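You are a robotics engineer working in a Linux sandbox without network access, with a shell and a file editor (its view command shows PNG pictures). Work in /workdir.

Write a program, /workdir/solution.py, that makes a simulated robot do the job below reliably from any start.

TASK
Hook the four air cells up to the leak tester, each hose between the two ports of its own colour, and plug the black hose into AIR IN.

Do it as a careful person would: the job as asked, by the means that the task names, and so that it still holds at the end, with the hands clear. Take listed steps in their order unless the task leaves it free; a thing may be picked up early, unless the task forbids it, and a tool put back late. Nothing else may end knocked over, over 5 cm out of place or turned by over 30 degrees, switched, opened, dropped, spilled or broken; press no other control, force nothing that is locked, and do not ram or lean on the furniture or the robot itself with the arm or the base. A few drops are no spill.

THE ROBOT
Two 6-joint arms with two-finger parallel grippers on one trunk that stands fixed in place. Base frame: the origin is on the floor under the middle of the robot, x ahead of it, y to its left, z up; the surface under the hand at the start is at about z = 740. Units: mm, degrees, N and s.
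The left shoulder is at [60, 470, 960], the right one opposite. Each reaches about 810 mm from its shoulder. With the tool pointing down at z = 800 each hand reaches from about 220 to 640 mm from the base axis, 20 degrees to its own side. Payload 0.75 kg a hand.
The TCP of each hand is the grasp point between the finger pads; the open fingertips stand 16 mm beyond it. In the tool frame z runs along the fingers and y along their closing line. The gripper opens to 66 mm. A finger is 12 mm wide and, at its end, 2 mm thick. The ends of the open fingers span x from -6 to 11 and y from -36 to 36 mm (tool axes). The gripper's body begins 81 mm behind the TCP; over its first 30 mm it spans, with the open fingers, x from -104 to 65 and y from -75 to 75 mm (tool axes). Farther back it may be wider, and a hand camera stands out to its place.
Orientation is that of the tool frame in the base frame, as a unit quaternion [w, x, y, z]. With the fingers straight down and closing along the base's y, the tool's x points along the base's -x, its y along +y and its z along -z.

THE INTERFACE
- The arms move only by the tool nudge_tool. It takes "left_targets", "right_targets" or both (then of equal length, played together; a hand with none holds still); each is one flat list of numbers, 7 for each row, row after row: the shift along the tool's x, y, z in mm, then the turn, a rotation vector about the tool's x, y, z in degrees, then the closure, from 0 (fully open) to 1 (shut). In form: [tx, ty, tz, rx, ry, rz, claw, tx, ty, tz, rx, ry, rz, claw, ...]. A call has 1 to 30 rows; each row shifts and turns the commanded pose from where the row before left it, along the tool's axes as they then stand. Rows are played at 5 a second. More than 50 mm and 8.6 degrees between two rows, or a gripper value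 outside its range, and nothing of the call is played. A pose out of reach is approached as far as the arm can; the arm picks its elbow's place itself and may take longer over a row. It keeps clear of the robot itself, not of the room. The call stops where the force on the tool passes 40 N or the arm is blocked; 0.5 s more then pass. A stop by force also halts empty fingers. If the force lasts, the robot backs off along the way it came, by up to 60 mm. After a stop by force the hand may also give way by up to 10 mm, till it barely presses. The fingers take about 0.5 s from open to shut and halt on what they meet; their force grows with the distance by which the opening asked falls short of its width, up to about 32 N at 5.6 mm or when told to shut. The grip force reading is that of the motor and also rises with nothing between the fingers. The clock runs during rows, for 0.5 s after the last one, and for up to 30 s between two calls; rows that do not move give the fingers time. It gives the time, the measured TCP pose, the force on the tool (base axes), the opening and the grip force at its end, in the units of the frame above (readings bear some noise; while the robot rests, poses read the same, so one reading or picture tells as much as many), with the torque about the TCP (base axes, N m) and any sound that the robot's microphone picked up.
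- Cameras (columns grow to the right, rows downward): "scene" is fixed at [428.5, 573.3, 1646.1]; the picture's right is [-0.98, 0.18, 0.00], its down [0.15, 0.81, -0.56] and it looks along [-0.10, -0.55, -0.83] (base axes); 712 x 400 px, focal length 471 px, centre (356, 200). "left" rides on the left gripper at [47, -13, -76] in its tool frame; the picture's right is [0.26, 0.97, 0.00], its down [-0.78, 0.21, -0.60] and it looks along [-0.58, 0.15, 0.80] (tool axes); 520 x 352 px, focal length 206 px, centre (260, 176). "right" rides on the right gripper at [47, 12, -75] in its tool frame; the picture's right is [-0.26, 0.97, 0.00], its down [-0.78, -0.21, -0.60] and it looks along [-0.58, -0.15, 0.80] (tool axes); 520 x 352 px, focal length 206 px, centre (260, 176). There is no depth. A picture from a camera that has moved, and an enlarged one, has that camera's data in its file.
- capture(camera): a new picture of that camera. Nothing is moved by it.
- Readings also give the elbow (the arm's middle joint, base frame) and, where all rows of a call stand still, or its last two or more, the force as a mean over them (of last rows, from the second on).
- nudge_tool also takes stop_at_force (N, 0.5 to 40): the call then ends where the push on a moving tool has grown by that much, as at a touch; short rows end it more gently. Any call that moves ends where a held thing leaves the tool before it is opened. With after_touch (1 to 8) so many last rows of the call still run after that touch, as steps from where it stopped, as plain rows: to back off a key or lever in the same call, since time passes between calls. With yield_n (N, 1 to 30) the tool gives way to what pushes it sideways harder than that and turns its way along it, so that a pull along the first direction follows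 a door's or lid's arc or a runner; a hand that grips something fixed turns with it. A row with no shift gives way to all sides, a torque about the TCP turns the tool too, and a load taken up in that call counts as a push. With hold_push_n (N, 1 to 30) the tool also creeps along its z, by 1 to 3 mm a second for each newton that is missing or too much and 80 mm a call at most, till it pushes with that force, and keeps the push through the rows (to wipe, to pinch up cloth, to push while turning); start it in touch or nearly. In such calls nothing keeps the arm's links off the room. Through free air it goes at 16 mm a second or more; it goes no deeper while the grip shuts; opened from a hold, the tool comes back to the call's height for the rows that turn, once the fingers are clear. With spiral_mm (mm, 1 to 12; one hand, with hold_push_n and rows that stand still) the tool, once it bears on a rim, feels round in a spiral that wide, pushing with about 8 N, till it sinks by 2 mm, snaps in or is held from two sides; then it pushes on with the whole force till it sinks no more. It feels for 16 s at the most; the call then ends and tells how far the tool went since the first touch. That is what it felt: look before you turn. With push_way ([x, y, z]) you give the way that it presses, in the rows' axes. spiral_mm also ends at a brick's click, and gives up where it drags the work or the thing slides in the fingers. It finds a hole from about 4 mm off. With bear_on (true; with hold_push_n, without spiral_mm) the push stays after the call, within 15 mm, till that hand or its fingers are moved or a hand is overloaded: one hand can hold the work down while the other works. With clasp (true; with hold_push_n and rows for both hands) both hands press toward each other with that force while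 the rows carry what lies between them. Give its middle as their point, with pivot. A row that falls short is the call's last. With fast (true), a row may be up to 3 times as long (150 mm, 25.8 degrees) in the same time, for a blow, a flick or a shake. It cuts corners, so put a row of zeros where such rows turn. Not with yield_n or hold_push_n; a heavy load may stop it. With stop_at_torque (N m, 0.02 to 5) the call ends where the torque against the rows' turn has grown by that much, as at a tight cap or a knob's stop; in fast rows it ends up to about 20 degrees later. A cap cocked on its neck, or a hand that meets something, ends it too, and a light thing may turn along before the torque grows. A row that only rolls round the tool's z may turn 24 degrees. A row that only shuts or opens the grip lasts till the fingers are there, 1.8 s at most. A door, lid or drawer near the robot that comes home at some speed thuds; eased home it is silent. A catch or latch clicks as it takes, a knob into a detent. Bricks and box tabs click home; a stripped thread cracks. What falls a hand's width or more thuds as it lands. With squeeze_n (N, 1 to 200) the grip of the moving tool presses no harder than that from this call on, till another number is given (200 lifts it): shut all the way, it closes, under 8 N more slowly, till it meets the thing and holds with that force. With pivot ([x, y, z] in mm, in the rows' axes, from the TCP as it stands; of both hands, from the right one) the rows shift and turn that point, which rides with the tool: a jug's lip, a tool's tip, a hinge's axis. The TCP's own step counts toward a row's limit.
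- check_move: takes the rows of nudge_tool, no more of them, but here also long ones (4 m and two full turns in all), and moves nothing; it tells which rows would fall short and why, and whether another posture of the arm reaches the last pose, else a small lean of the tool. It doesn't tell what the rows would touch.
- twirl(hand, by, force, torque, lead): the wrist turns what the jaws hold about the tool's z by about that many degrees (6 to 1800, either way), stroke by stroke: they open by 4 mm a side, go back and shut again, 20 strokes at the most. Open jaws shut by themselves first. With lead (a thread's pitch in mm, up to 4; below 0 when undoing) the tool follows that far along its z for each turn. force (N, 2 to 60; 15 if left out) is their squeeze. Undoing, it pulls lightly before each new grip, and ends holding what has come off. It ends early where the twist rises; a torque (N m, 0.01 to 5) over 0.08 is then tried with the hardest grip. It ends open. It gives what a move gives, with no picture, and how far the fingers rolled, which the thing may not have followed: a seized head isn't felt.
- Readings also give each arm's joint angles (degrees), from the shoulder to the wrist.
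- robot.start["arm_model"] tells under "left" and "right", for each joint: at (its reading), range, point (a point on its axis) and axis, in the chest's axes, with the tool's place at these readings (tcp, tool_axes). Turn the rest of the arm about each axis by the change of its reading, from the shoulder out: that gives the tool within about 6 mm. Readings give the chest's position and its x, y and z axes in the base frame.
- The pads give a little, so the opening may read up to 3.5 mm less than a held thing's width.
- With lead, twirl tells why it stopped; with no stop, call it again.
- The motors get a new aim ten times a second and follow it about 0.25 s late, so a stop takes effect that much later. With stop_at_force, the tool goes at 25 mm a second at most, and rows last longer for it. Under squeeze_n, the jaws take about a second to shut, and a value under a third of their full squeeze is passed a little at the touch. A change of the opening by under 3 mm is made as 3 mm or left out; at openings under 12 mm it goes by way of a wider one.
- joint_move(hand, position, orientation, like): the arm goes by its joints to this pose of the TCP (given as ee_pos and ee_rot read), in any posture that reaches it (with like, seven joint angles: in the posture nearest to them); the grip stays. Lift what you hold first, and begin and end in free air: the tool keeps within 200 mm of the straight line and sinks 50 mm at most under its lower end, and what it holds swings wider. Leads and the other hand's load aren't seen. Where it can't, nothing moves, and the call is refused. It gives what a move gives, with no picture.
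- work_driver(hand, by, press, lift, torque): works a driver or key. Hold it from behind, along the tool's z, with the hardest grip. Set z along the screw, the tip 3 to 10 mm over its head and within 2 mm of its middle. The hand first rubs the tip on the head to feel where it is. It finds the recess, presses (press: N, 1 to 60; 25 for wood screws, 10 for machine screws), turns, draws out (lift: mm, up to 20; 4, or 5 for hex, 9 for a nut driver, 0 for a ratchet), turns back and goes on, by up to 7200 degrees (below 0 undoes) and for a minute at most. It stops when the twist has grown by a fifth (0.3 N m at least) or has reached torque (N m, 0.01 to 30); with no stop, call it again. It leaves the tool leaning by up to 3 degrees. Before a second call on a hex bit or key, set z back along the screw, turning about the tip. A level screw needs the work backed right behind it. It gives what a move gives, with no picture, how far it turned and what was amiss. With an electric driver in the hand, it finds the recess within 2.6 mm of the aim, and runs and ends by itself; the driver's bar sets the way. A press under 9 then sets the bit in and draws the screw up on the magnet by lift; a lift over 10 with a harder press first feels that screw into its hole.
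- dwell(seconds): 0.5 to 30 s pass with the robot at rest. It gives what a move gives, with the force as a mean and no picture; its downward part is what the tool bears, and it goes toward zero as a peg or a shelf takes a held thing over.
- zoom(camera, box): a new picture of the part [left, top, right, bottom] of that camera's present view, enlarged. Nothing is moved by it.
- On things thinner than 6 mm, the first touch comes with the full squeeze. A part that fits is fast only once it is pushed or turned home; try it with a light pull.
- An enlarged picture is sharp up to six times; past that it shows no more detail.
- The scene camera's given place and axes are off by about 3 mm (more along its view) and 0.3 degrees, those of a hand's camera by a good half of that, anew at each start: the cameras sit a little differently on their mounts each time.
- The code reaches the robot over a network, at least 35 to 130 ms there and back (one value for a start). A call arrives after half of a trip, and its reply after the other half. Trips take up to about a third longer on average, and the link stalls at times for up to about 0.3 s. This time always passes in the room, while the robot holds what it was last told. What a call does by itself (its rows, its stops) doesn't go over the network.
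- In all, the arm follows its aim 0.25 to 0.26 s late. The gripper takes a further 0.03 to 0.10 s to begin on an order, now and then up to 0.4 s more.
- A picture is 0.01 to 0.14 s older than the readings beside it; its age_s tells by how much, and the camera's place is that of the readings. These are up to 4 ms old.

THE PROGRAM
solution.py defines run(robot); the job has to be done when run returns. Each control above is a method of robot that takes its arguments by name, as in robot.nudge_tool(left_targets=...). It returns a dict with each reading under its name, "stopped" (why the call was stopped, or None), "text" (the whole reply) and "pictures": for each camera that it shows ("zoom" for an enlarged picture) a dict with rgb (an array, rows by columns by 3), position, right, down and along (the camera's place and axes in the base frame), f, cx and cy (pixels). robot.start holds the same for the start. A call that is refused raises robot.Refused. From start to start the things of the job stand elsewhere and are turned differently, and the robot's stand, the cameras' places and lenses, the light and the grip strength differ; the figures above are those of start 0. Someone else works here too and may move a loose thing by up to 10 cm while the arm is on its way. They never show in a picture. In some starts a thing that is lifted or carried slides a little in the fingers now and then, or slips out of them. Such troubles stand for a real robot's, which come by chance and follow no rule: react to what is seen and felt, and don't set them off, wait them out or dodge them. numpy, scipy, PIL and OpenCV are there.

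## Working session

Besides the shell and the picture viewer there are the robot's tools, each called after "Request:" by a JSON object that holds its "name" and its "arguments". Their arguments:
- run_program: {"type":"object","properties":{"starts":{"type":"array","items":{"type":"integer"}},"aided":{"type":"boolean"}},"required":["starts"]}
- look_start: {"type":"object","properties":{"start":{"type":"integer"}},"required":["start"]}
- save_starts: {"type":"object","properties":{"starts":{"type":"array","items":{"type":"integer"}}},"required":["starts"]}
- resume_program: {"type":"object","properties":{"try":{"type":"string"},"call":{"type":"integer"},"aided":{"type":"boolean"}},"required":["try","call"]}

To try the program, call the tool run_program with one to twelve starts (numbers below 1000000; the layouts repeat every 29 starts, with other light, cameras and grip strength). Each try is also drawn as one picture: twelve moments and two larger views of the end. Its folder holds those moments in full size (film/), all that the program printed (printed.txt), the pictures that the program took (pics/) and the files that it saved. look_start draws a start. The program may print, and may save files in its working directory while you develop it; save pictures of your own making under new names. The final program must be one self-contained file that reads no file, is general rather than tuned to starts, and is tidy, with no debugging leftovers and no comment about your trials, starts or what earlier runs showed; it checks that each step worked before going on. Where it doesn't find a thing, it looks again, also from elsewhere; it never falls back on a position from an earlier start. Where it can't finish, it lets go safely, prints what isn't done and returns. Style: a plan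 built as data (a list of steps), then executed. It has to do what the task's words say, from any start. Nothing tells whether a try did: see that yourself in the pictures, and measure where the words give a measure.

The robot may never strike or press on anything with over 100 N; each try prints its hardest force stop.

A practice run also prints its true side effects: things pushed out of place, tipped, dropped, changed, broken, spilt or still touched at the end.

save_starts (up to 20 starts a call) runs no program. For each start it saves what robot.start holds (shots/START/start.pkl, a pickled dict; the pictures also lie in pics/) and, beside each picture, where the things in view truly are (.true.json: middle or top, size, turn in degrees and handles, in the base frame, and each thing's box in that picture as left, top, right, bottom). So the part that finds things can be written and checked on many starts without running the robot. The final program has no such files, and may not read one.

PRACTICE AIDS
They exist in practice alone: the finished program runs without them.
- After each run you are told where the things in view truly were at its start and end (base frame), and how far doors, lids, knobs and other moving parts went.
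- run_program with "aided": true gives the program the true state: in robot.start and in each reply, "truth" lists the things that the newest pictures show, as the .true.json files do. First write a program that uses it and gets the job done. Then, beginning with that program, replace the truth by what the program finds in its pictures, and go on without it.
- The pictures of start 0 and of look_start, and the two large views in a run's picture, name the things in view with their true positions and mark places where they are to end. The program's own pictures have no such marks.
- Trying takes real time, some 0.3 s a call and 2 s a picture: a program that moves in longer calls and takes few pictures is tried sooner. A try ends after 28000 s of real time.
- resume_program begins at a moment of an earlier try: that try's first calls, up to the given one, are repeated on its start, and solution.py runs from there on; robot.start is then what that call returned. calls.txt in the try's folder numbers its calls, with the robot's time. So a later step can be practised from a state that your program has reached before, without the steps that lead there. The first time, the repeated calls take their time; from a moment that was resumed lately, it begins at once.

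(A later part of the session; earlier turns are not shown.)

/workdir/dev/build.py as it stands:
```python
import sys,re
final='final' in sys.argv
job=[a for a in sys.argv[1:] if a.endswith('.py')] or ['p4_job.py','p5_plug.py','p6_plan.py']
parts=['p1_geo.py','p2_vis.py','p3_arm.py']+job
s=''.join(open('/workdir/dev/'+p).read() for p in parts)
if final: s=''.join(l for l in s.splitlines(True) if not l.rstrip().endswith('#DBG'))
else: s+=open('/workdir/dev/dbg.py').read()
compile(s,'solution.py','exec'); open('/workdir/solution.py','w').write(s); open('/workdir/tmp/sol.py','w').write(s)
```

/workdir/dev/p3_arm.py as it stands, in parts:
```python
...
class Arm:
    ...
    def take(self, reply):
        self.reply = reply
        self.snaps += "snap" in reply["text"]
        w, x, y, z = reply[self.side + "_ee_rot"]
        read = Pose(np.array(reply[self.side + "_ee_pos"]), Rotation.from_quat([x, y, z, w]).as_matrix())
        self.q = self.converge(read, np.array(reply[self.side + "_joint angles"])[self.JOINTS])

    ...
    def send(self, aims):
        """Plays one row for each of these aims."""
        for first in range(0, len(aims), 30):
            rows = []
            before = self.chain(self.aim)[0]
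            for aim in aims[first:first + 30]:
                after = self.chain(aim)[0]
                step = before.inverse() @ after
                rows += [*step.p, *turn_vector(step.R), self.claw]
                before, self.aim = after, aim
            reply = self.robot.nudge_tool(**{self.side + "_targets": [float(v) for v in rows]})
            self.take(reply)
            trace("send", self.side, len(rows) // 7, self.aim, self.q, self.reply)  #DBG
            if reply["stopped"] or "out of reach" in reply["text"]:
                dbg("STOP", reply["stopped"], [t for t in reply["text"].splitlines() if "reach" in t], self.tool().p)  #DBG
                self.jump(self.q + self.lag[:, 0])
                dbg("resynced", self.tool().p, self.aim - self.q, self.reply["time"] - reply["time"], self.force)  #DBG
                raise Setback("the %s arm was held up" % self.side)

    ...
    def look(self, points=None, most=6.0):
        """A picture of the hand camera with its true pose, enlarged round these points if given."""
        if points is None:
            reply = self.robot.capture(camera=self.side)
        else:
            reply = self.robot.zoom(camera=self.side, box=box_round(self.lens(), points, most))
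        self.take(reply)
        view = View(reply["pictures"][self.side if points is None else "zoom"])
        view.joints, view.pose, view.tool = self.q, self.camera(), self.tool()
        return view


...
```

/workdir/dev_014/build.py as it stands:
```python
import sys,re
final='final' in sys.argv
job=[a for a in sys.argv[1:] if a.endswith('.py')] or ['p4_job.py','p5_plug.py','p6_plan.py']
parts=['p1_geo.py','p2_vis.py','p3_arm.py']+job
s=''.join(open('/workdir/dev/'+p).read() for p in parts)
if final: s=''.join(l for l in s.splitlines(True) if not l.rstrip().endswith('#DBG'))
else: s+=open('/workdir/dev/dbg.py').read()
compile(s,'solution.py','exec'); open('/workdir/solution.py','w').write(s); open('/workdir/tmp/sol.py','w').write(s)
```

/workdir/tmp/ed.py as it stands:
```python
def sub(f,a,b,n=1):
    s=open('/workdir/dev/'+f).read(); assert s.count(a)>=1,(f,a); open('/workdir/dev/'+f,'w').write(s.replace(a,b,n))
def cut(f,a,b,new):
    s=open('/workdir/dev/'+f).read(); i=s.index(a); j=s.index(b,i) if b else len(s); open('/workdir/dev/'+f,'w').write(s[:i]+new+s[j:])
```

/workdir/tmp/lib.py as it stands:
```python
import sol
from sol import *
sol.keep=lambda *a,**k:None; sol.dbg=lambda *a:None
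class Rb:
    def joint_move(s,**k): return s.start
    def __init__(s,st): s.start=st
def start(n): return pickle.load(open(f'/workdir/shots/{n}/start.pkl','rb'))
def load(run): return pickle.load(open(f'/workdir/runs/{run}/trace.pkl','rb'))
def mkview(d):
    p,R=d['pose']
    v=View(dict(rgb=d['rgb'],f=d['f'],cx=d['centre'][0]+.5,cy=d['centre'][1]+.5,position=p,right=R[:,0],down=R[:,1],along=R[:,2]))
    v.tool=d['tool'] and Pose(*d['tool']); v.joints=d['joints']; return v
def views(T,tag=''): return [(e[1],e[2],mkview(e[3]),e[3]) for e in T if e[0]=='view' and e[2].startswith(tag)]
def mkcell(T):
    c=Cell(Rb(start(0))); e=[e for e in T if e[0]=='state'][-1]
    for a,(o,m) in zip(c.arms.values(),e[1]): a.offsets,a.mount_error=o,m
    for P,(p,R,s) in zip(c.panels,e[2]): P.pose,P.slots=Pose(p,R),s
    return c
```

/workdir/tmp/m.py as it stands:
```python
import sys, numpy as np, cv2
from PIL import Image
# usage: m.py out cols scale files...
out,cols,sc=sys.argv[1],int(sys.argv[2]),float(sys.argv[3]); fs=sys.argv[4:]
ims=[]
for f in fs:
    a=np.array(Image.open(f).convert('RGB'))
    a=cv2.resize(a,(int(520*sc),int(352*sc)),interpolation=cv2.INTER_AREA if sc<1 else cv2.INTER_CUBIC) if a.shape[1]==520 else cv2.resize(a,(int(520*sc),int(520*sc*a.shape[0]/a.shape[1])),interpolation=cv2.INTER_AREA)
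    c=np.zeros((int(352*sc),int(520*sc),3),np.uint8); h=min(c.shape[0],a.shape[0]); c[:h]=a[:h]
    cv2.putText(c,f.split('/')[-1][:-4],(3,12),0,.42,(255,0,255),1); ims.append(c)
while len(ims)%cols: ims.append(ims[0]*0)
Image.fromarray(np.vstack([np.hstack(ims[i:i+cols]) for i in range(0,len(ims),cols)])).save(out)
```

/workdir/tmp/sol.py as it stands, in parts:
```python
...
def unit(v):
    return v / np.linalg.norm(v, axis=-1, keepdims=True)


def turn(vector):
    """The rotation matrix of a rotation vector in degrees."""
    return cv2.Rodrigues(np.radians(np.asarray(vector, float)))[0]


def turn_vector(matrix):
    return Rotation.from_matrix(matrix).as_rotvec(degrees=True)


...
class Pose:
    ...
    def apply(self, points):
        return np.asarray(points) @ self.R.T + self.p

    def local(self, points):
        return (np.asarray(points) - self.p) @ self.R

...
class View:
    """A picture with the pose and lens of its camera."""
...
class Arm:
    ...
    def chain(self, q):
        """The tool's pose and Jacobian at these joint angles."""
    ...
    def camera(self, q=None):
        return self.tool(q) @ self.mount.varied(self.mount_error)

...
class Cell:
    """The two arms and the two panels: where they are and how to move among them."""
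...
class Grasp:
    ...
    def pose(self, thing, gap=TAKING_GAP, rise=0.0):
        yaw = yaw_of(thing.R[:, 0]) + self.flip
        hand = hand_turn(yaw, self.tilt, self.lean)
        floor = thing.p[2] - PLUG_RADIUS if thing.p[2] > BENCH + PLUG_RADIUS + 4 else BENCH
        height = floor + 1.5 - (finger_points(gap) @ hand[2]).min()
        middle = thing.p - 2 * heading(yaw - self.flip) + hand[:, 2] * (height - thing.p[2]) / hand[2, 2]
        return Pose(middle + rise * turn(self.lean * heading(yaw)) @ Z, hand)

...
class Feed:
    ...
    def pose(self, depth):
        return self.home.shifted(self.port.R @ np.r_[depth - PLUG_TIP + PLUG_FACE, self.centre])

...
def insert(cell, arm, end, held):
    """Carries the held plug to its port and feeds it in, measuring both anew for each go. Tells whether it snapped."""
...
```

```bash
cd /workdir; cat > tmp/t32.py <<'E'
import sys; sys.path.insert(0,'tmp')
from lib import *
for run,n in (('014_start0',0),('014_start14',14)):
  T=load(run); c=Cell(Rb(start(n)))
  for side in ('left','right'):
    a=c.arms[side]; last=None; D=[]
    for e in T:
        if e[0]=='send': last=e
        if e[0]=='view' and e[3]['joints'] is not None and last[1]==side:
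            A=a.chain(e[3]['joints'])[0]@a.mount; B=a.chain(last[4])[0]@a.mount
            D.append(np.r_[A.p-B.p,turn_vector(A.R@B.R.T),turn_vector(B.R.T@A.R)])
    D=np.array(D); print(run,side,len(D),'mean',np.round(D.mean(0),2),'sd',np.round(D.std(0),2))
E
python3 tmp/t32.py
```

```text
014_start0 left 74 mean [ 0.71 -0.43  0.14  0.03 -0.01 -0.01 -0.03 -0.03 -0.02] sd [0.72 0.4  0.41 0.09 0.06 0.07 0.09 0.07 0.06]
014_start0 right 31 mean [ 0.53 -0.38 -0.32  0.01  0.01  0.   -0.02  0.   -0.  ] sd [0.28 0.28 0.35 0.07 0.08 0.1  0.07 0.1  0.08]
014_start14 left 50 mean [ 1.21  0.2  -0.4  -0.03 -0.04  0.    0.   -0.   -0.03] sd [0.36 0.47 0.31 0.07 0.07 0.06 0.07 0.07 0.07]
014_start14 right 31 mean [ 0.36  0.33 -0.25 -0.02 -0.03  0.04  0.01  0.05 -0.  ] sd [0.29 0.38 0.36 0.08 0.09 0.08 0.07 0.08 0.09]
```

```bash
cd /workdir && python3 - <<'E'
import sys; sys.path.insert(0,'tmp')
from ed import *
f='p3_arm.py'
sub(f,'''        if points is None:
            reply = self.robot.capture''','''        self.send([self.aim])       # lets the arm settle
        if points is None:
            reply = self.robot.capture''')
sub(f,'''        self.take(reply)
        view = View(reply''','''        view = View(reply''')
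E
python3 dev/build.py
```

```text
(no output)
```

Request:
{"name": "run_program", "arguments": {"starts": [1]}}

```text
start 1: the program ran to its end; ended at 1860 s after 1467 calls; force stops 3, the hardest at 40 N; side effects: lt green hose b on the floor; lt red hose a on the floor; lt red hose b on the floor; lt blue hose a on the floor; lt blue hose b on the floor; picture: runs/016_start1/film.png
truly, at the start (base frame, mm): green hose middle [358.0, -68.0, 744.0]; green hose plug middle [433.0, 237.0, 748.0], turned 159.0 degrees; green hose plug middle [357.0, -380.0, 748.0], turned 7.0 degrees; red hose middle [394.0, -73.0, 744.0]; red hose plug middle [264.0, 186.0, 712.0], turned -91.0 degrees; red hose plug middle [378.0, -376.0, 748.0], turned 162.0 degrees; blue hose middle [485.0, -192.0, 744.0]; blue hose plug middle [533.0, 118.0, 748.0], turned -179.0 degrees; blue hose plug middle [448.0, -505.0, 748.0], turned 179.0 degrees; yellow hose middle [491.0, -114.0, 743.0]; yellow hose plug middle [455.0, 200.0, 748.0], turned 5.0 degrees; yellow hose plug middle [530.0, -426.0, 748.0], turned -11.0 degrees; black hose middle [427.0, 327.0, 746.0]; black hose plug middle [478.0, 269.0, 748.0], turned 56.0 degrees
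truly, at the end (base frame, mm): green hose middle [291.0, 225.0, 11.0]; green hose plug middle [117.0, 184.0, 59.0], turned 137.0 degrees; red hose middle [374.0, -329.0, 6.0]; blue hose middle [252.0, -368.0, 4.0]; blue hose plug middle [339.0, -617.0, 9.0], turned 149.0 degrees; yellow hose middle [394.0, -16.0, 758.0]; yellow hose plug middle [553.0, 105.0, 785.0], turned -21.0 degrees; yellow hose plug middle [552.0, -129.0, 785.0], turned -84.0 degrees; black hose middle [461.0, 279.0, 759.0]; black hose plug middle [553.0, 221.0, 785.0], turned 96.0 degrees
e's plug for the rack was not found
setback: the red hose's plug for the rack was not found
setback: the red hose's plug for the rack was not found
setback: the red hose's plug for the tester was not found
setback: the red hose's plug for the tester was not found
setback: the green hose's plug for the tester was not found
setback: the green hose's plug for the tester was not found
setback: the blue hose's plug for the tester was not found
setback: the blue hose's plug for the tester was not found
setback: the green hose's plug for the rack was not found
setback: the green hose's plug for the rack was not found
setback: the blue hose's plug for the rack was not found
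setback: the blue hose's plug for the rack was not found
setback: the red hose's plug for the rack was not found
setback: the red hose's plug for the rack was not found
setback: the red hose's plug for the tester was not found
setback: the red hose's plug for the tester was not found
setback: the green hose's plug for the tester was not found
setback: the green hose's plug for the tester was not found
setback: the blue hose's plug for the tester was not found
setback: the blue hose's plug for the tester was not found
setback: the blue hose's plug for the tester was not found
setback: the blue hose's plug for the tester was not found
setback: the green hose's plug for the tester was not found
setback: the green hose's plug for the tester was not found
setback: the red hose's plug for the tester was not found
setback: the red hose's plug for the tester was not found
setback: the blue hose's plug for the tester was not found
setback: the blue hose's plug for the tester was not found
setback: the green hose's plug for the tester was not found
setback: the green hose's plug for the tester was not found
setback: the red hose's plug for the tester was not found
setback: the red hose's plug for the tester was not found
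Not done: the blue hose's plug for the tester (the blue hose's plug for the tester was not found).
Not done: the green hose's plug for the tester (the green hose's plug for the tester was not found).
Not done: the red hose's plug for the tester (the red hose's plug for the tester was not found).
Not done: the red hose's plug for the rack (the red hose's plug for the rack was not found).
Not done: the blue hose's plug for the rack (the blue hose's plug for the rack was not found).
Not done: the green hose's plug for the rack (the green hose's plug for the rack was not found).
time 1860.3
```

```bash
cd /workdir; grep -v "^  pic\|^align" runs/016_start1/dbg.txt | head -120 | cut -c1-200
```

```text
===== survey the tester 3 t 2.60
cal left 4 [-0.    0.03  0.03  0.27  0.41 -0.82] [-0.   -0.02  0.01] [555.62  85.12 785.  ] -2.77 res [0.01 0.04 0.06 0.02]
cal left 4 [-0.    0.14  0.09  0.49  2.36  1.45] [ 0.21 -0.48 -0.02] [555.63 105.76 785.01] 0.24 res [0.04 0.08 0.03 0.08]
cal left 3 [-0.    0.07  0.2   0.47  2.29  1.46] [-0.2  -0.78 -1.44] [554.19 104.98 784.99] 0.20 res [0.06 0.04 0.03]
cal left 4 [-0.    0.09  0.16  0.33  2.33  1.39] [-0.04 -1.17 -1.19] [554.86 105.23 785.02] -0.04 res [0.04 0.04 0.03 0.06]
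cal left 4 [-0.    0.14  0.06  0.25  2.41  1.4 ] [-0.19 -1.42 -1.  ] [555.54 104.85 785.12] -0.05 res [0.   0.04 0.06 0.02]
cal left 3 [-0.    0.15 -0.01  0.21  2.39  1.4 ] [-0.37 -1.89 -0.91] [555.9  104.39 785.11] -0.04 res [0.04 0.1  0.14]
cal left 4 [-0.    0.16 -0.09  0.22  2.33  1.32] [-0.53 -2.83 -0.43] [556.72 103.77 785.12] -0.08 res [0.01 0.06 0.12 0.12]
cal left 4 [-0.    0.12 -0.06  0.29  2.27  1.27] [-0.55 -3.54 -0.19] [557.06 103.51 784.71] -0.10 res [0.35 0.36 0.37 0.34]
===== survey the rack 3 t 29.60
cal right 4 [-0.   -0.02 -0.02  0.82 -0.92  1.3 ] [-0.   -0.01  0.01] [ 561.43 -225.48  785.  ] 3.75 res [0.12 0.04 0.06 0.14]
cal right 4 [-0.    0.15 -0.15  1.57  1.54  3.66] [-0.1   0.55  0.18] [ 560.04 -250.41  784.95] 0.17 res [0.02 0.07 0.05 0.05]
cal right 4 [-0.    0.03 -0.02  1.68  1.53  3.44] [ 0.05 -0.81 -0.18] [ 559.69 -249.76  784.75] 0.34 res [0.1  0.36 0.33 0.09]
cal right 3 [-0.   -0.11  0.19  1.62  1.29  3.43] [ 0.52 -2.28 -0.33] [ 559.94 -249.37  784.57] 0.57 res [0.08 0.28 0.14]
cal right 3 [-0.   -0.09  0.25  1.62  1.22  3.46] [-0.87 -2.28 -1.74] [ 558.05 -250.31  784.39] 0.55 res [0.1  0.22 0.19]
cal right 4 [-0.   -0.    0.15  1.6   1.23  3.47] [-1.72 -2.29 -2.98] [ 556.81 -250.77  784.4 ] 0.48 res [0.07 0.21 0.28 0.13]
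cal right 3 [-0.    0.03  0.12  1.55  1.11  3.6 ] [-1.7  -2.42 -2.19] [ 557.9  -250.58  784.19] 0.37 res [0.31 0.25 0.14]
cal right 2 [-0.    0.05  0.19  1.51  1.01  3.72] [-1.54 -1.99 -1.46] [ 558.59 -250.46  783.69] 0.27 res [0.17 0.35]
seek [(265.8, 144.3, 748.0, -164, 3)]
seek [(450.7, 198.5, 748.0, 92, -2)]
seek [(427.9, 235.0, 748.0, 73, 3)]
seek [(528.8, 116.4, 748.0, 92, 2)]
seek [(375.2, -376.0, 748.0, -108, 0)]
seek [(527.3, -425.9, 748.0, -91, 1)]
seek [(352.8, -380.2, 748.0, -78, -2)]
seek [(444.8, -505.9, 748.0, -91, -3)]
===== connect the blue hose's plug for the tester 6 t 70.70
seek [(528.8, 116.4, 748.0, 92, 2)]
seek [(525.8, 115.6, 745.8, 92, 2)]
GRASP left 0 -28 0 move ease 4.97
seek [(525.5, 114.6, 747.6, 91, 0)]
above [ 1.18 -0.25  1.15]
down [-0.06  1.21 -0.47] [-11.7, 9.9, 5.3]
shut [ 2.21 -0.77 -1.69] 14.40
lifted 14.40
lay [371.21 194.91 747.71] 90.00
seek [(369.3, 196.9, 748.0, 91, -3)]
seek [(366.3, 195.9, 745.2, 91, -2)]
GRASP left 40 0 0.00 direct ease 18.81
seek []
refit 0.84 [-0.23  0.78  1.22]
above [-0.43 -0.94 -1.33]
down [ 0.39 -1.27  1.02] [-10.5, 15.5, 10.2]
shut [ 0.68 -0.99  1.53] 14.60
lifted 14.60
cal left 1 [-0.    0.16 -0.06  0.3   2.28  1.28] [-0.38 -3.16 -0.07] [557.   103.56 784.53] -0.10 res [0.4]
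port [ 1.17 -0.78 -0.6 ] roll -24 room 7.63
held 0.96 1 [-0.96  0.1  14.76] was [-1.27  0.   17.63] yaw 1.00 tilt 43.17 gap 14.60
push 0.00 [ 0.05  0.01 -0.72] [-9.4 12.   8.1] False
push 0.00 [ 1.69  0.04 -0.44] [-11.1  13.1   6.7] False
push 0.00 [ 3.35 -0.22 -0.3 ] [-14.6  16.5   9. ] False
push 0.00 [ 4.83 -0.04 -0.19] [-12.1  10.8   8. ] False
push 3.50 [ 7.04 -0.12 -0.46] [-19.   17.3  10.7] False
push 3.50 [ 7.46 -0.22 -0.72] [-25.3  21.1  12.9] False
push 11.50 [ 8.04 -0.14 -1.73] [-23.9   9.7   9.6] False
push 15.00 [ 8.11  0.13 -1.69] [-29.   13.5   9.6] False
STOP stopped in row 1 (left hand): the force on the tool passed its limit at 40 N (the readings are from after the stop); the commanded pose is now the measured one [] [528.85  -9.46 791.9 ]
resynced [528.78  -9.36 792.25] [ 0.04 -1.44 -0.31 -0.97 -0.1   0.63] 0.80 [-3.2  5.1 -2.8]
push 23.00 [ 7.85 -0.29 -1.17] [-3.2  5.1 -2.8] False
lay [383.17 196.63 747.53] 75.00
SETBACK row 1 steps farther than a row can; nothing moved
===== connect the blue hose's plug for the tester 5 t 146.40
seat blue 0.00 [-223.     -0.02    0.06] [ 1.22  0.08 -0.97]
seat blue 0.00 [-252.71   -0.04    0.07] [ 1.54  0.61 -0.82]
seek []
seek []
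seek []
seek []
SETBACK the blue hose's plug for the tester was not found
===== connect the green hose's plug for the tester 6 t 171.70
seek [(420.9, 227.9, 748.0, 56, 1)]
seek [(418.6, 228.6, 745.0, 56, 1)]
GRASP left 40 0 0.00 direct ease 18.81
seek [(418.5, 227.9, 746.0, 56, 2)]
above [ 19.61   1.18 -19.3 ]
down [-17.16 -23.84   0.82] [-8.1, 6.2, 7.5]
shut [-34.16 -38.34   0.62] 3.20
lifted 3.20
SETBACK the green hose's plug for the tester is not in the fingers
===== connect the green hose's plug for the tester 5 t 195.30
seek []
seek []
seek []
seek []
SETBACK the green hose's plug for the tester was not found
===== connect the yellow hose's plug for the tester 6 t 208.20
seek [(450.6, 198.9, 748.0, 92, -2)]
seek [(447.4, 197.3, 747.3, 91, 1)]
GRASP left 34 0 0.00 direct ease 14.07
seek [(447.4, 197.9, 746.6, 91, 1)]
above [ 9.63  6.74 -6.93]
down [-5.97 -8.38  0.38] [-2.4, 2.4, 4.2]
shut [-11.68 -15.59   1.8 ] 7.20
lifted 7.20
SETBACK the yellow hose's plug for the tester is not in the fingers
===== connect the yellow hose's plug for the tester 5 t 233.10
seek [(436.8, 198.4, 748.0, 96, -2)]
seek [(433.4, 196.6, 747.6, 95, 0)]
GRASP left 40 0 0.00 direct ease 5.92
seek [(433.6, 196.6, 747.1, 95, 1)]
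above [-0.15  0.8  -0.1 ]
down [ 0.62 -1.31  0.72] [-10.2, 10.2, 7.9]
shut [ 0.72 -1.51  0.81] 14.40
lifted 14.40
cal left 1 [-0.    0.17 -0.07  0.29  2.28  1.31] [-0.46 -2.96 -0.1 ] [556.93 103.52 784.45] -0.07 res [0.45]
port [ 0.68 -0.06 -1.  ] roll 0 room 24.12
held 0.98 1 [-2.21 -0.1  15.92] was [-2.23  0.   16.63] yaw 0.18 tilt 39.56 gap 14.30
push 0.00 [-6.4   0.15 -4.57] [ 1.1 -0.1 -8. ] False
push 3.50 [-0.94  4.79  1.65] [-0.2  0.5 -7.7] False
push 3.50 [-0.43  2.39 -0.21] [-15.2  13.1   4.9] False
push 7.00 [ 3.18  0.3  -0.55] [-13.8   8.    4.6] False
push 7.00 [ 5.28 -0.15 -1.22] [-18.3  12.5   5.4] False
push 7.00 [ 6.44 -0.25 -1.07] [-15.9   1.2  10.8] False
push 10.50 [ 6.55 -0.44 -1.53] [-21.    4.5  11.6] False
push 14.00 [ 6.53 -0.17 -1.62] [-26.6   8.9   6.7] False
push 17.50 [ 6.64 -0.05 -1.67] [-32.8  10.    7.2] False
push 25.50 [ 7.03  0.46 -1.67] [-32.5   3.1   7.4] False
STOP stopped in row 1 (left hand): the force on the tool passed its limit at 40 N (the readings are from after the stop); the commanded pose is now the measured one [] [527.77 103.37 793.39]
resynced [528.34 104.49 792.74] [-5.36 -1.94 -0.24 -2.11 -0.18  0.58] 0.90 [-18.7 -20.3   3.9]
push 33.50 [ 8.98  0.53 -1.16] [-18.7 -20.3   3.9] False
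```

View /workdir/runs/016_start1/film.png

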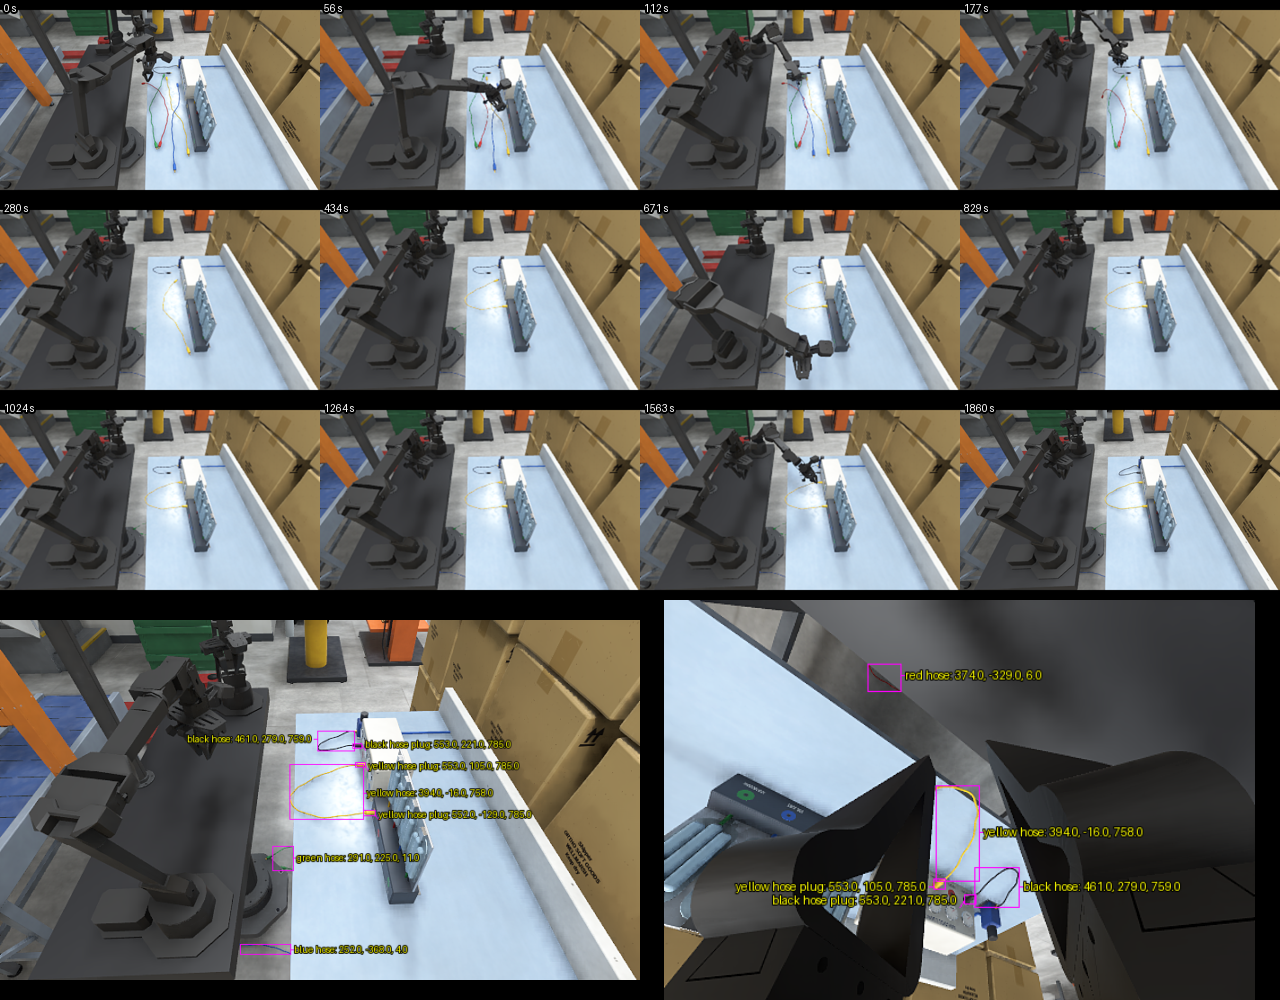

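```bash
cd /workdir && grep -n "pic\|=====\|STOP\|SETBACK" runs/016_start1/dbg.txt | sed -n 24,85p | cut -c1-70 | paste -sd' ' | cut -c1-2500; cd runs/016_start1; python3 ../../tmp/m.py ../../tmp/o.png 5 0.62 $(ls v0*.jpg | sed -n 26,55p)
```

```text
43:  pic 22 seek 45:  pic 23 seek 47:  pic 24 seek 49:  pic 25 seek 51:  pic 26 seek 53:===== connect the blue hose's plug for the tester 6 t 70.70 54:  pic 27 seek 56:  pic 28 seek 59:  pic 29 seek 66:  pic 30 seek 68:  pic 31 seek 71:  pic 32 seek 73:  pic 33 refit 80:  pic 34 port 82:  pic 35 held 95:STOP stopped in row 1 (left hand): the force on the tool passed its 99:SETBACK row 1 steps farther than a row can; nothing moved 100:===== connect the blue hose's plug for the tester 5 t 146.40 101:  pic 36 seat 103:  pic 37 seat 105:  pic 38 seek 107:  pic 39 seek 109:  pic 40 seek 111:  pic 41 seek 113:  pic 42 hose 114:SETBACK the blue hose's plug for the tester was not found 115:===== connect the green hose's plug for the tester 6 t 171.70 116:  pic 43 seek 118:  pic 44 seek 121:  pic 45 seek 127:SETBACK the green hose's plug for the tester is not in the fingers 128:===== connect the green hose's plug for the tester 5 t 195.30 129:  pic 46 seek 131:  pic 47 seek 133:  pic 48 seek 135:  pic 49 seek 137:  pic 50 hose 138:SETBACK the green hose's plug for the tester was not found 139:===== connect the yellow hose's plug for the tester 6 t 208.20 140:  pic 51 seek 142:  pic 52 seek 145:  pic 53 seek 151:SETBACK the yellow hose's plug for the tester is not in the finger 152:===== connect the yellow hose's plug for the tester 5 t 233.10 153:  pic 54 seek 155:  pic 55 seek 158:  pic 56 seek 165:  pic 57 port 167:  pic 58 held 185:STOP stopped in row 1 (left hand): the force on the tool passed it 189:STOP stopped in row 3 (left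 hand): the force on the tool passed it 191:SETBACK the left arm was held up 192:===== connect the red hose's plug for the tester 6 t 279.70 193:  pic 59 seek 195:  pic 60 seek 197:  pic 61 seek 199:  pic 62 seek 201:  pic 63 hose 202:SETBACK the red hose's plug for the tester was not found 203:===== connect the red hose's plug for the tester 5 t 292.30 204:  pic 64 seek 206:  pic 65 seek
```

View /workdir/tmp/o.png

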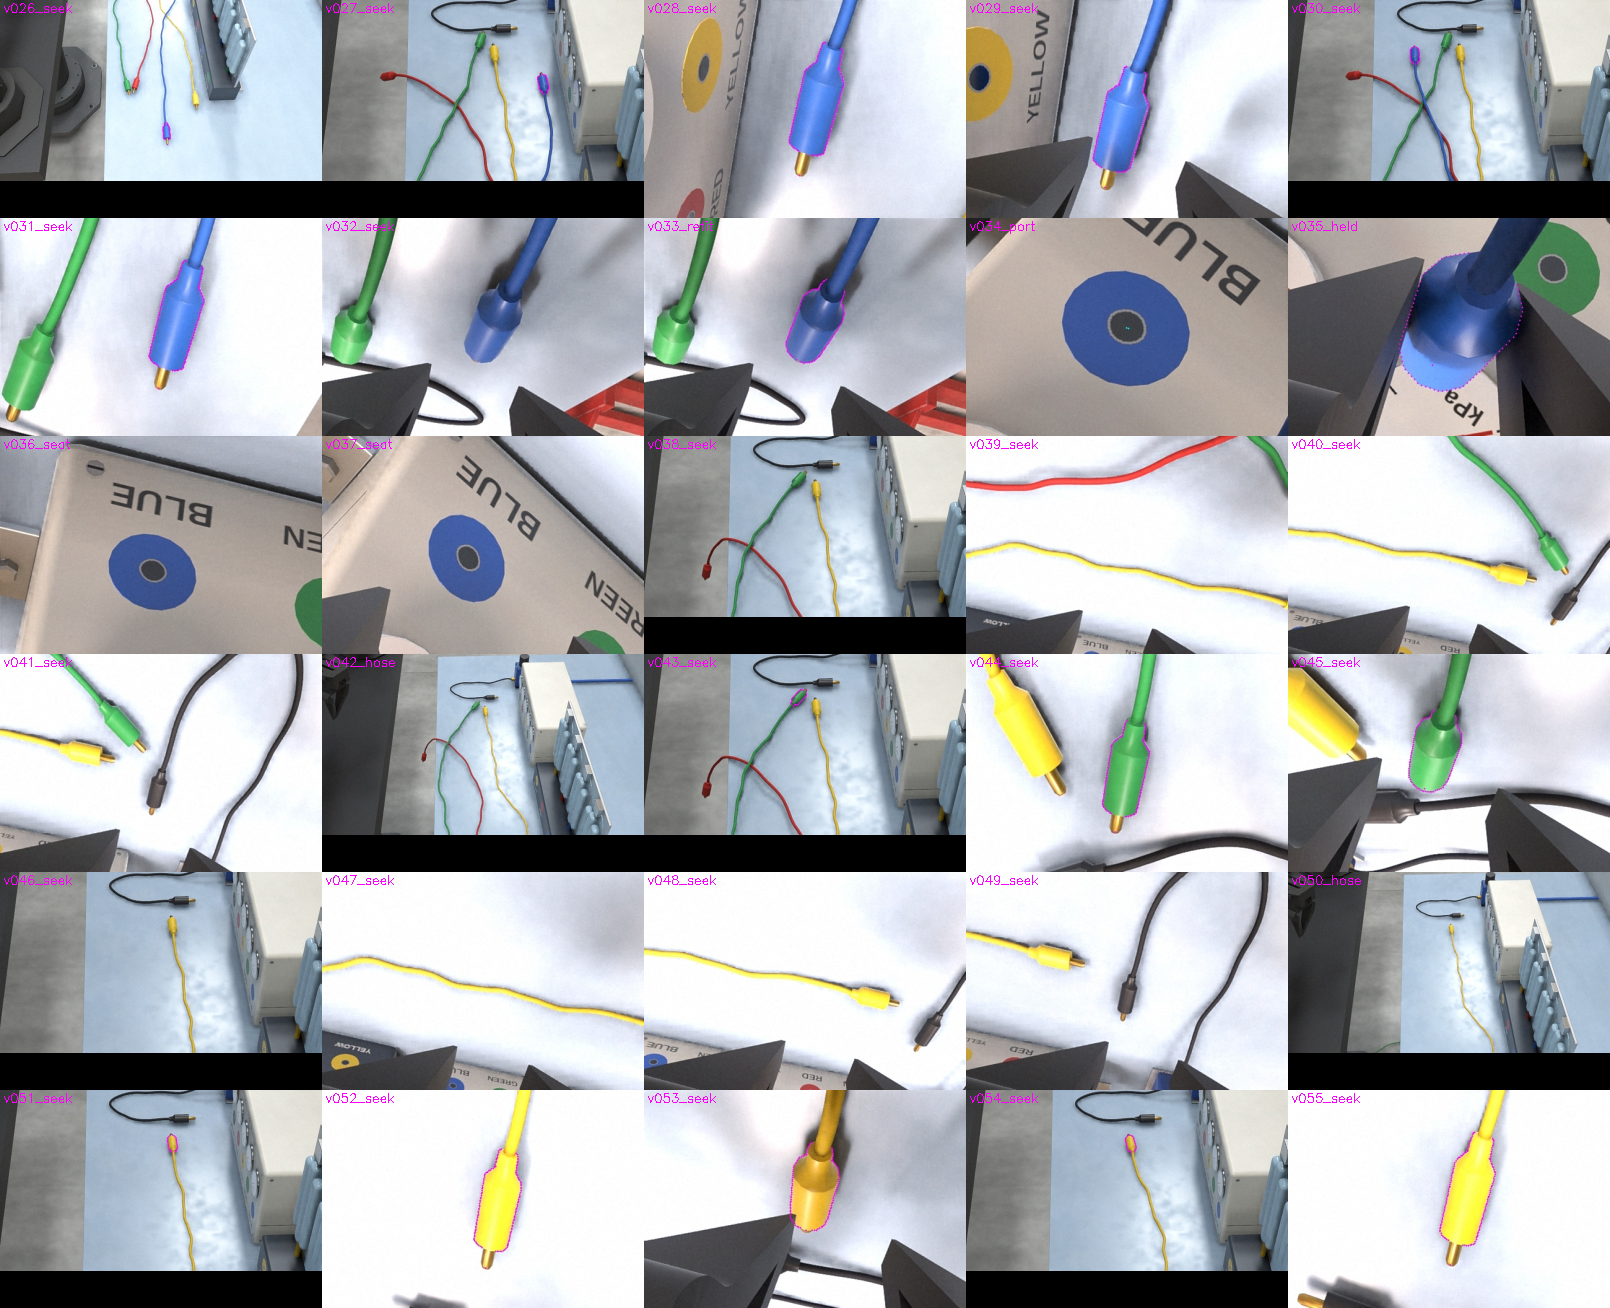

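```bash
cd /workdir; cat > tmp/t33.py <<'E'
import sys; sys.path.insert(0,'tmp')
from lib import *
def grav(a,q):
    # gravity moment arms of hand, forearm about each joint (Nm, rough)
    link=Pose(np.zeros(3),np.eye(3)); P=[];A=[];L=[]
    for p,ax,an in zip(a.pivots,a.axes,q-a.zero):
        P.append(link.apply(p)); A.append(link.R@ax); j=turn(ax*an); link=link@Pose(p-j@p,j)
    tool=link@a.home
    ms=[(1,(P[1]+P[2])/2,.9),(2,(P[2]+P[4])/2,.6),(5,tool.apply([-10,0,-110]),.7)]
    return np.array([sum(np.cross(c-P[i],-9.81*m*Z)@A[i]/1000 for k,c,m in ms if k>=i) for i in range(6)])
def analyse(run,n,modes):
  T=load(run); c=mkcell(T); c0=Cell(Rb(start(n)))
  S=[]; prev={}; way={}; lag={}
  for e in T:
    if e[0]=='send':
        if e[1] in prev:
            d=e[4]-prev[e[1]]; w=way.setdefault(e[1],np.zeros(6)); way[e[1]]=np.where(abs(d)>.3,np.sign(d),w)
        prev[e[1]]=e[4]; lag[e[1]]=e[3]-e[4]
    if e[0]=='state':
        for s in e[3]: S.append((*s,np.sign(lag[s[0]]-c0.arms[s[0]].lag[:,0])))
  for side,P in zip(('left','right'),c.panels):
    a=c0.arms[side]; D=[s for s in S if s[0]==side and s[2]==P.name]
    G=[grav(a,s[1]) for s in D]
    for mode in modes:
        def f(v,full=False):
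            a.mount_error=v[6:12]; pose=Pose(v[12:15],turn(v[15]*Z)); r=[]
            for s,g in zip(D,G):
                a.offsets=v[:6]+('g' in mode)*v[16:22]*g+('b' in mode)*v[22:28]*s[5]+('s' in mode)*v[22:28]*np.sign(g)
                cam=a.camera(s[1]); e=cam.local(pose.apply(P.slots[s[3]]*Y*(1+('p' in mode)*v[29]/100))); seen=s[4]*[1+('f' in mode)*v[28]/100,1+('f' in mode)*v[28]/100,1]
                r.append((unit(e)-unit(seen))*np.linalg.norm(seen))
            r=np.array(r)
            if full: return r
            return np.r_[r.ravel()/.15,v[:12]/np.r_[.4,.5,.5,3,3,4,1.5,1.5,2.5,.2,.2,.2],(v[14]-785)/.5,v[16:22]/[.1,.1,.1,1,1,1],v[22:28]/.3,v[28:30]/1]
        v=least_squares(f,np.r_[np.zeros(12),P.pose.p,0,np.zeros(14)]).x; r=f(v,True)
        print(run,side,len(D),mode,'rms %.3f'%np.sqrt((r**2).sum(1).mean()),'off',v[:6],'mnt',v[6:12],'P',v[12:16],*([v[16:22]] if 'g' in mode else []),*([v[22:28]] if 'b' in mode or 's' in mode else []),*([v[28:30]] if 'f' in mode or 'p' in mode else []))
if __name__=='__main__': analyse('016_start1',1,('','g','b','s','f','p','gb'))
E
python3 tmp/t33.py
```

```text
016_start1 left 34  rms 0.236 off [ 0.    0.25 -0.09  0.29  2.28  1.36] mnt [-0.52 -2.6  -0.07  0.07  0.08  0.06] P [556.73 103.58 783.78  -0.03]
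016_start1 left 34 g rms 0.152 off [ 0.    0.27 -0.09  0.33  2.34  1.43] mnt [-0.9  -1.16 -0.14  0.33  0.13  0.11] P [557.04 103.39 784.88   0.05] [ 0.    0.01 -0.04 -0.43 -0.21  0.76]
016_start1 left 34 b rms 0.171 off [-0.    0.26 -0.14  0.36  2.26  1.41] mnt [-1.   -2.51 -0.06  0.05  0.15  0.12] P [556.75 102.92 784.2    0.02] [-0.02 -0.01  0.    0.06  0.    0.09]
016_start1 left 34 s rms 0.232 off [-0.    0.18 -0.07  0.29  2.29  1.34] mnt [-0.48 -2.62 -0.07  0.08  0.07  0.06] P [556.74 103.59 783.83  -0.03] [ 0.    0.06 -0.02  0.    0.   -0.04]
016_start1 left 34 f rms 0.234 off [ 0.    0.25 -0.09  0.29  2.28  1.34] mnt [-0.43 -2.39 -0.55  0.13  0.06  0.05] P [556.78 103.58 783.78  -0.04] [-0.28  0.  ]
016_start1 left 34 p rms 0.233 off [-0.    0.22 -0.07  0.3   2.28  1.35] mnt [-0.46 -2.64 -0.24  0.06  0.07  0.06] P [556.74 103.61 783.93  -0.01] [0.   0.11]
016_start1 left 34 gb rms 0.100 off [0.   0.37 0.04 0.25 2.37 1.5 ] mnt [-0.87 -1.46 -0.17  0.24  0.09  0.08] P [557.03 103.16 784.88   0.06] [-0.   -0.01 -0.09 -0.13 -0.2   0.81] [-0.02  0.01  0.    0.04  0.    0.07]
016_start1 right 28  rms 0.265 off [0.   0.11 0.19 1.51 1.   3.72] mnt [-1.44 -2.06 -1.53 -0.56 -0.13 -0.06] P [ 558.28 -250.51  782.98    0.3 ]
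016_start1 right 28 g rms 0.240 off [-0.   -0.15  0.31  1.51  0.97  3.72] mnt [-0.84 -0.44 -1.74 -0.29 -0.14 -0.08] P [ 557.46 -250.42  783.8     0.41] [-0.    0.04  0.02 -0.25 -0.27  0.05]
016_start1 right 28 b rms 0.249 off [0.   0.12 0.21 1.53 1.   3.72] mnt [-1.81 -1.9  -1.56 -0.56 -0.11 -0.04] P [ 558.16 -250.82  782.89    0.29] [-0.   -0.01  0.   -0.    0.01  0.03]
016_start1 right 28 s rms 0.233 off [-0.    0.09  0.15  1.49  1.05  3.51] mnt [-1.93 -1.1  -2.07 -0.51 -0.01  0.04] P [ 557.87 -250.66  783.76    0.39] [-0.    0.03  0.05  0.01 -0.05 -0.15]
016_start1 right 28 f rms 0.265 off [-0.    0.12  0.18  1.51  1.    3.71] mnt [-1.47 -1.95 -1.77 -0.52 -0.13 -0.06] P [ 558.36 -250.52  782.99    0.31] [-0.16  0.  ]
016_start1 right 28 p rms 0.255 off [0.   0.15 0.18 1.51 1.   3.72] mnt [-1.47 -1.94 -1.24 -0.53 -0.12 -0.05] P [ 558.29 -250.48  782.89    0.31] [ 0.   -0.14]
016_start1 right 28 gb rms 0.195 off [-0.   -0.35  0.54  1.51  0.97  3.66] mnt [-1.25 -0.05 -1.29 -0.29 -0.13 -0.06] P [ 557.19 -251.05  783.69    0.44] [-0.    0.06 -0.02  0.01 -0.16  0.29] [-0.01 -0.01  0.01  0.04  0.03  0.05]
```

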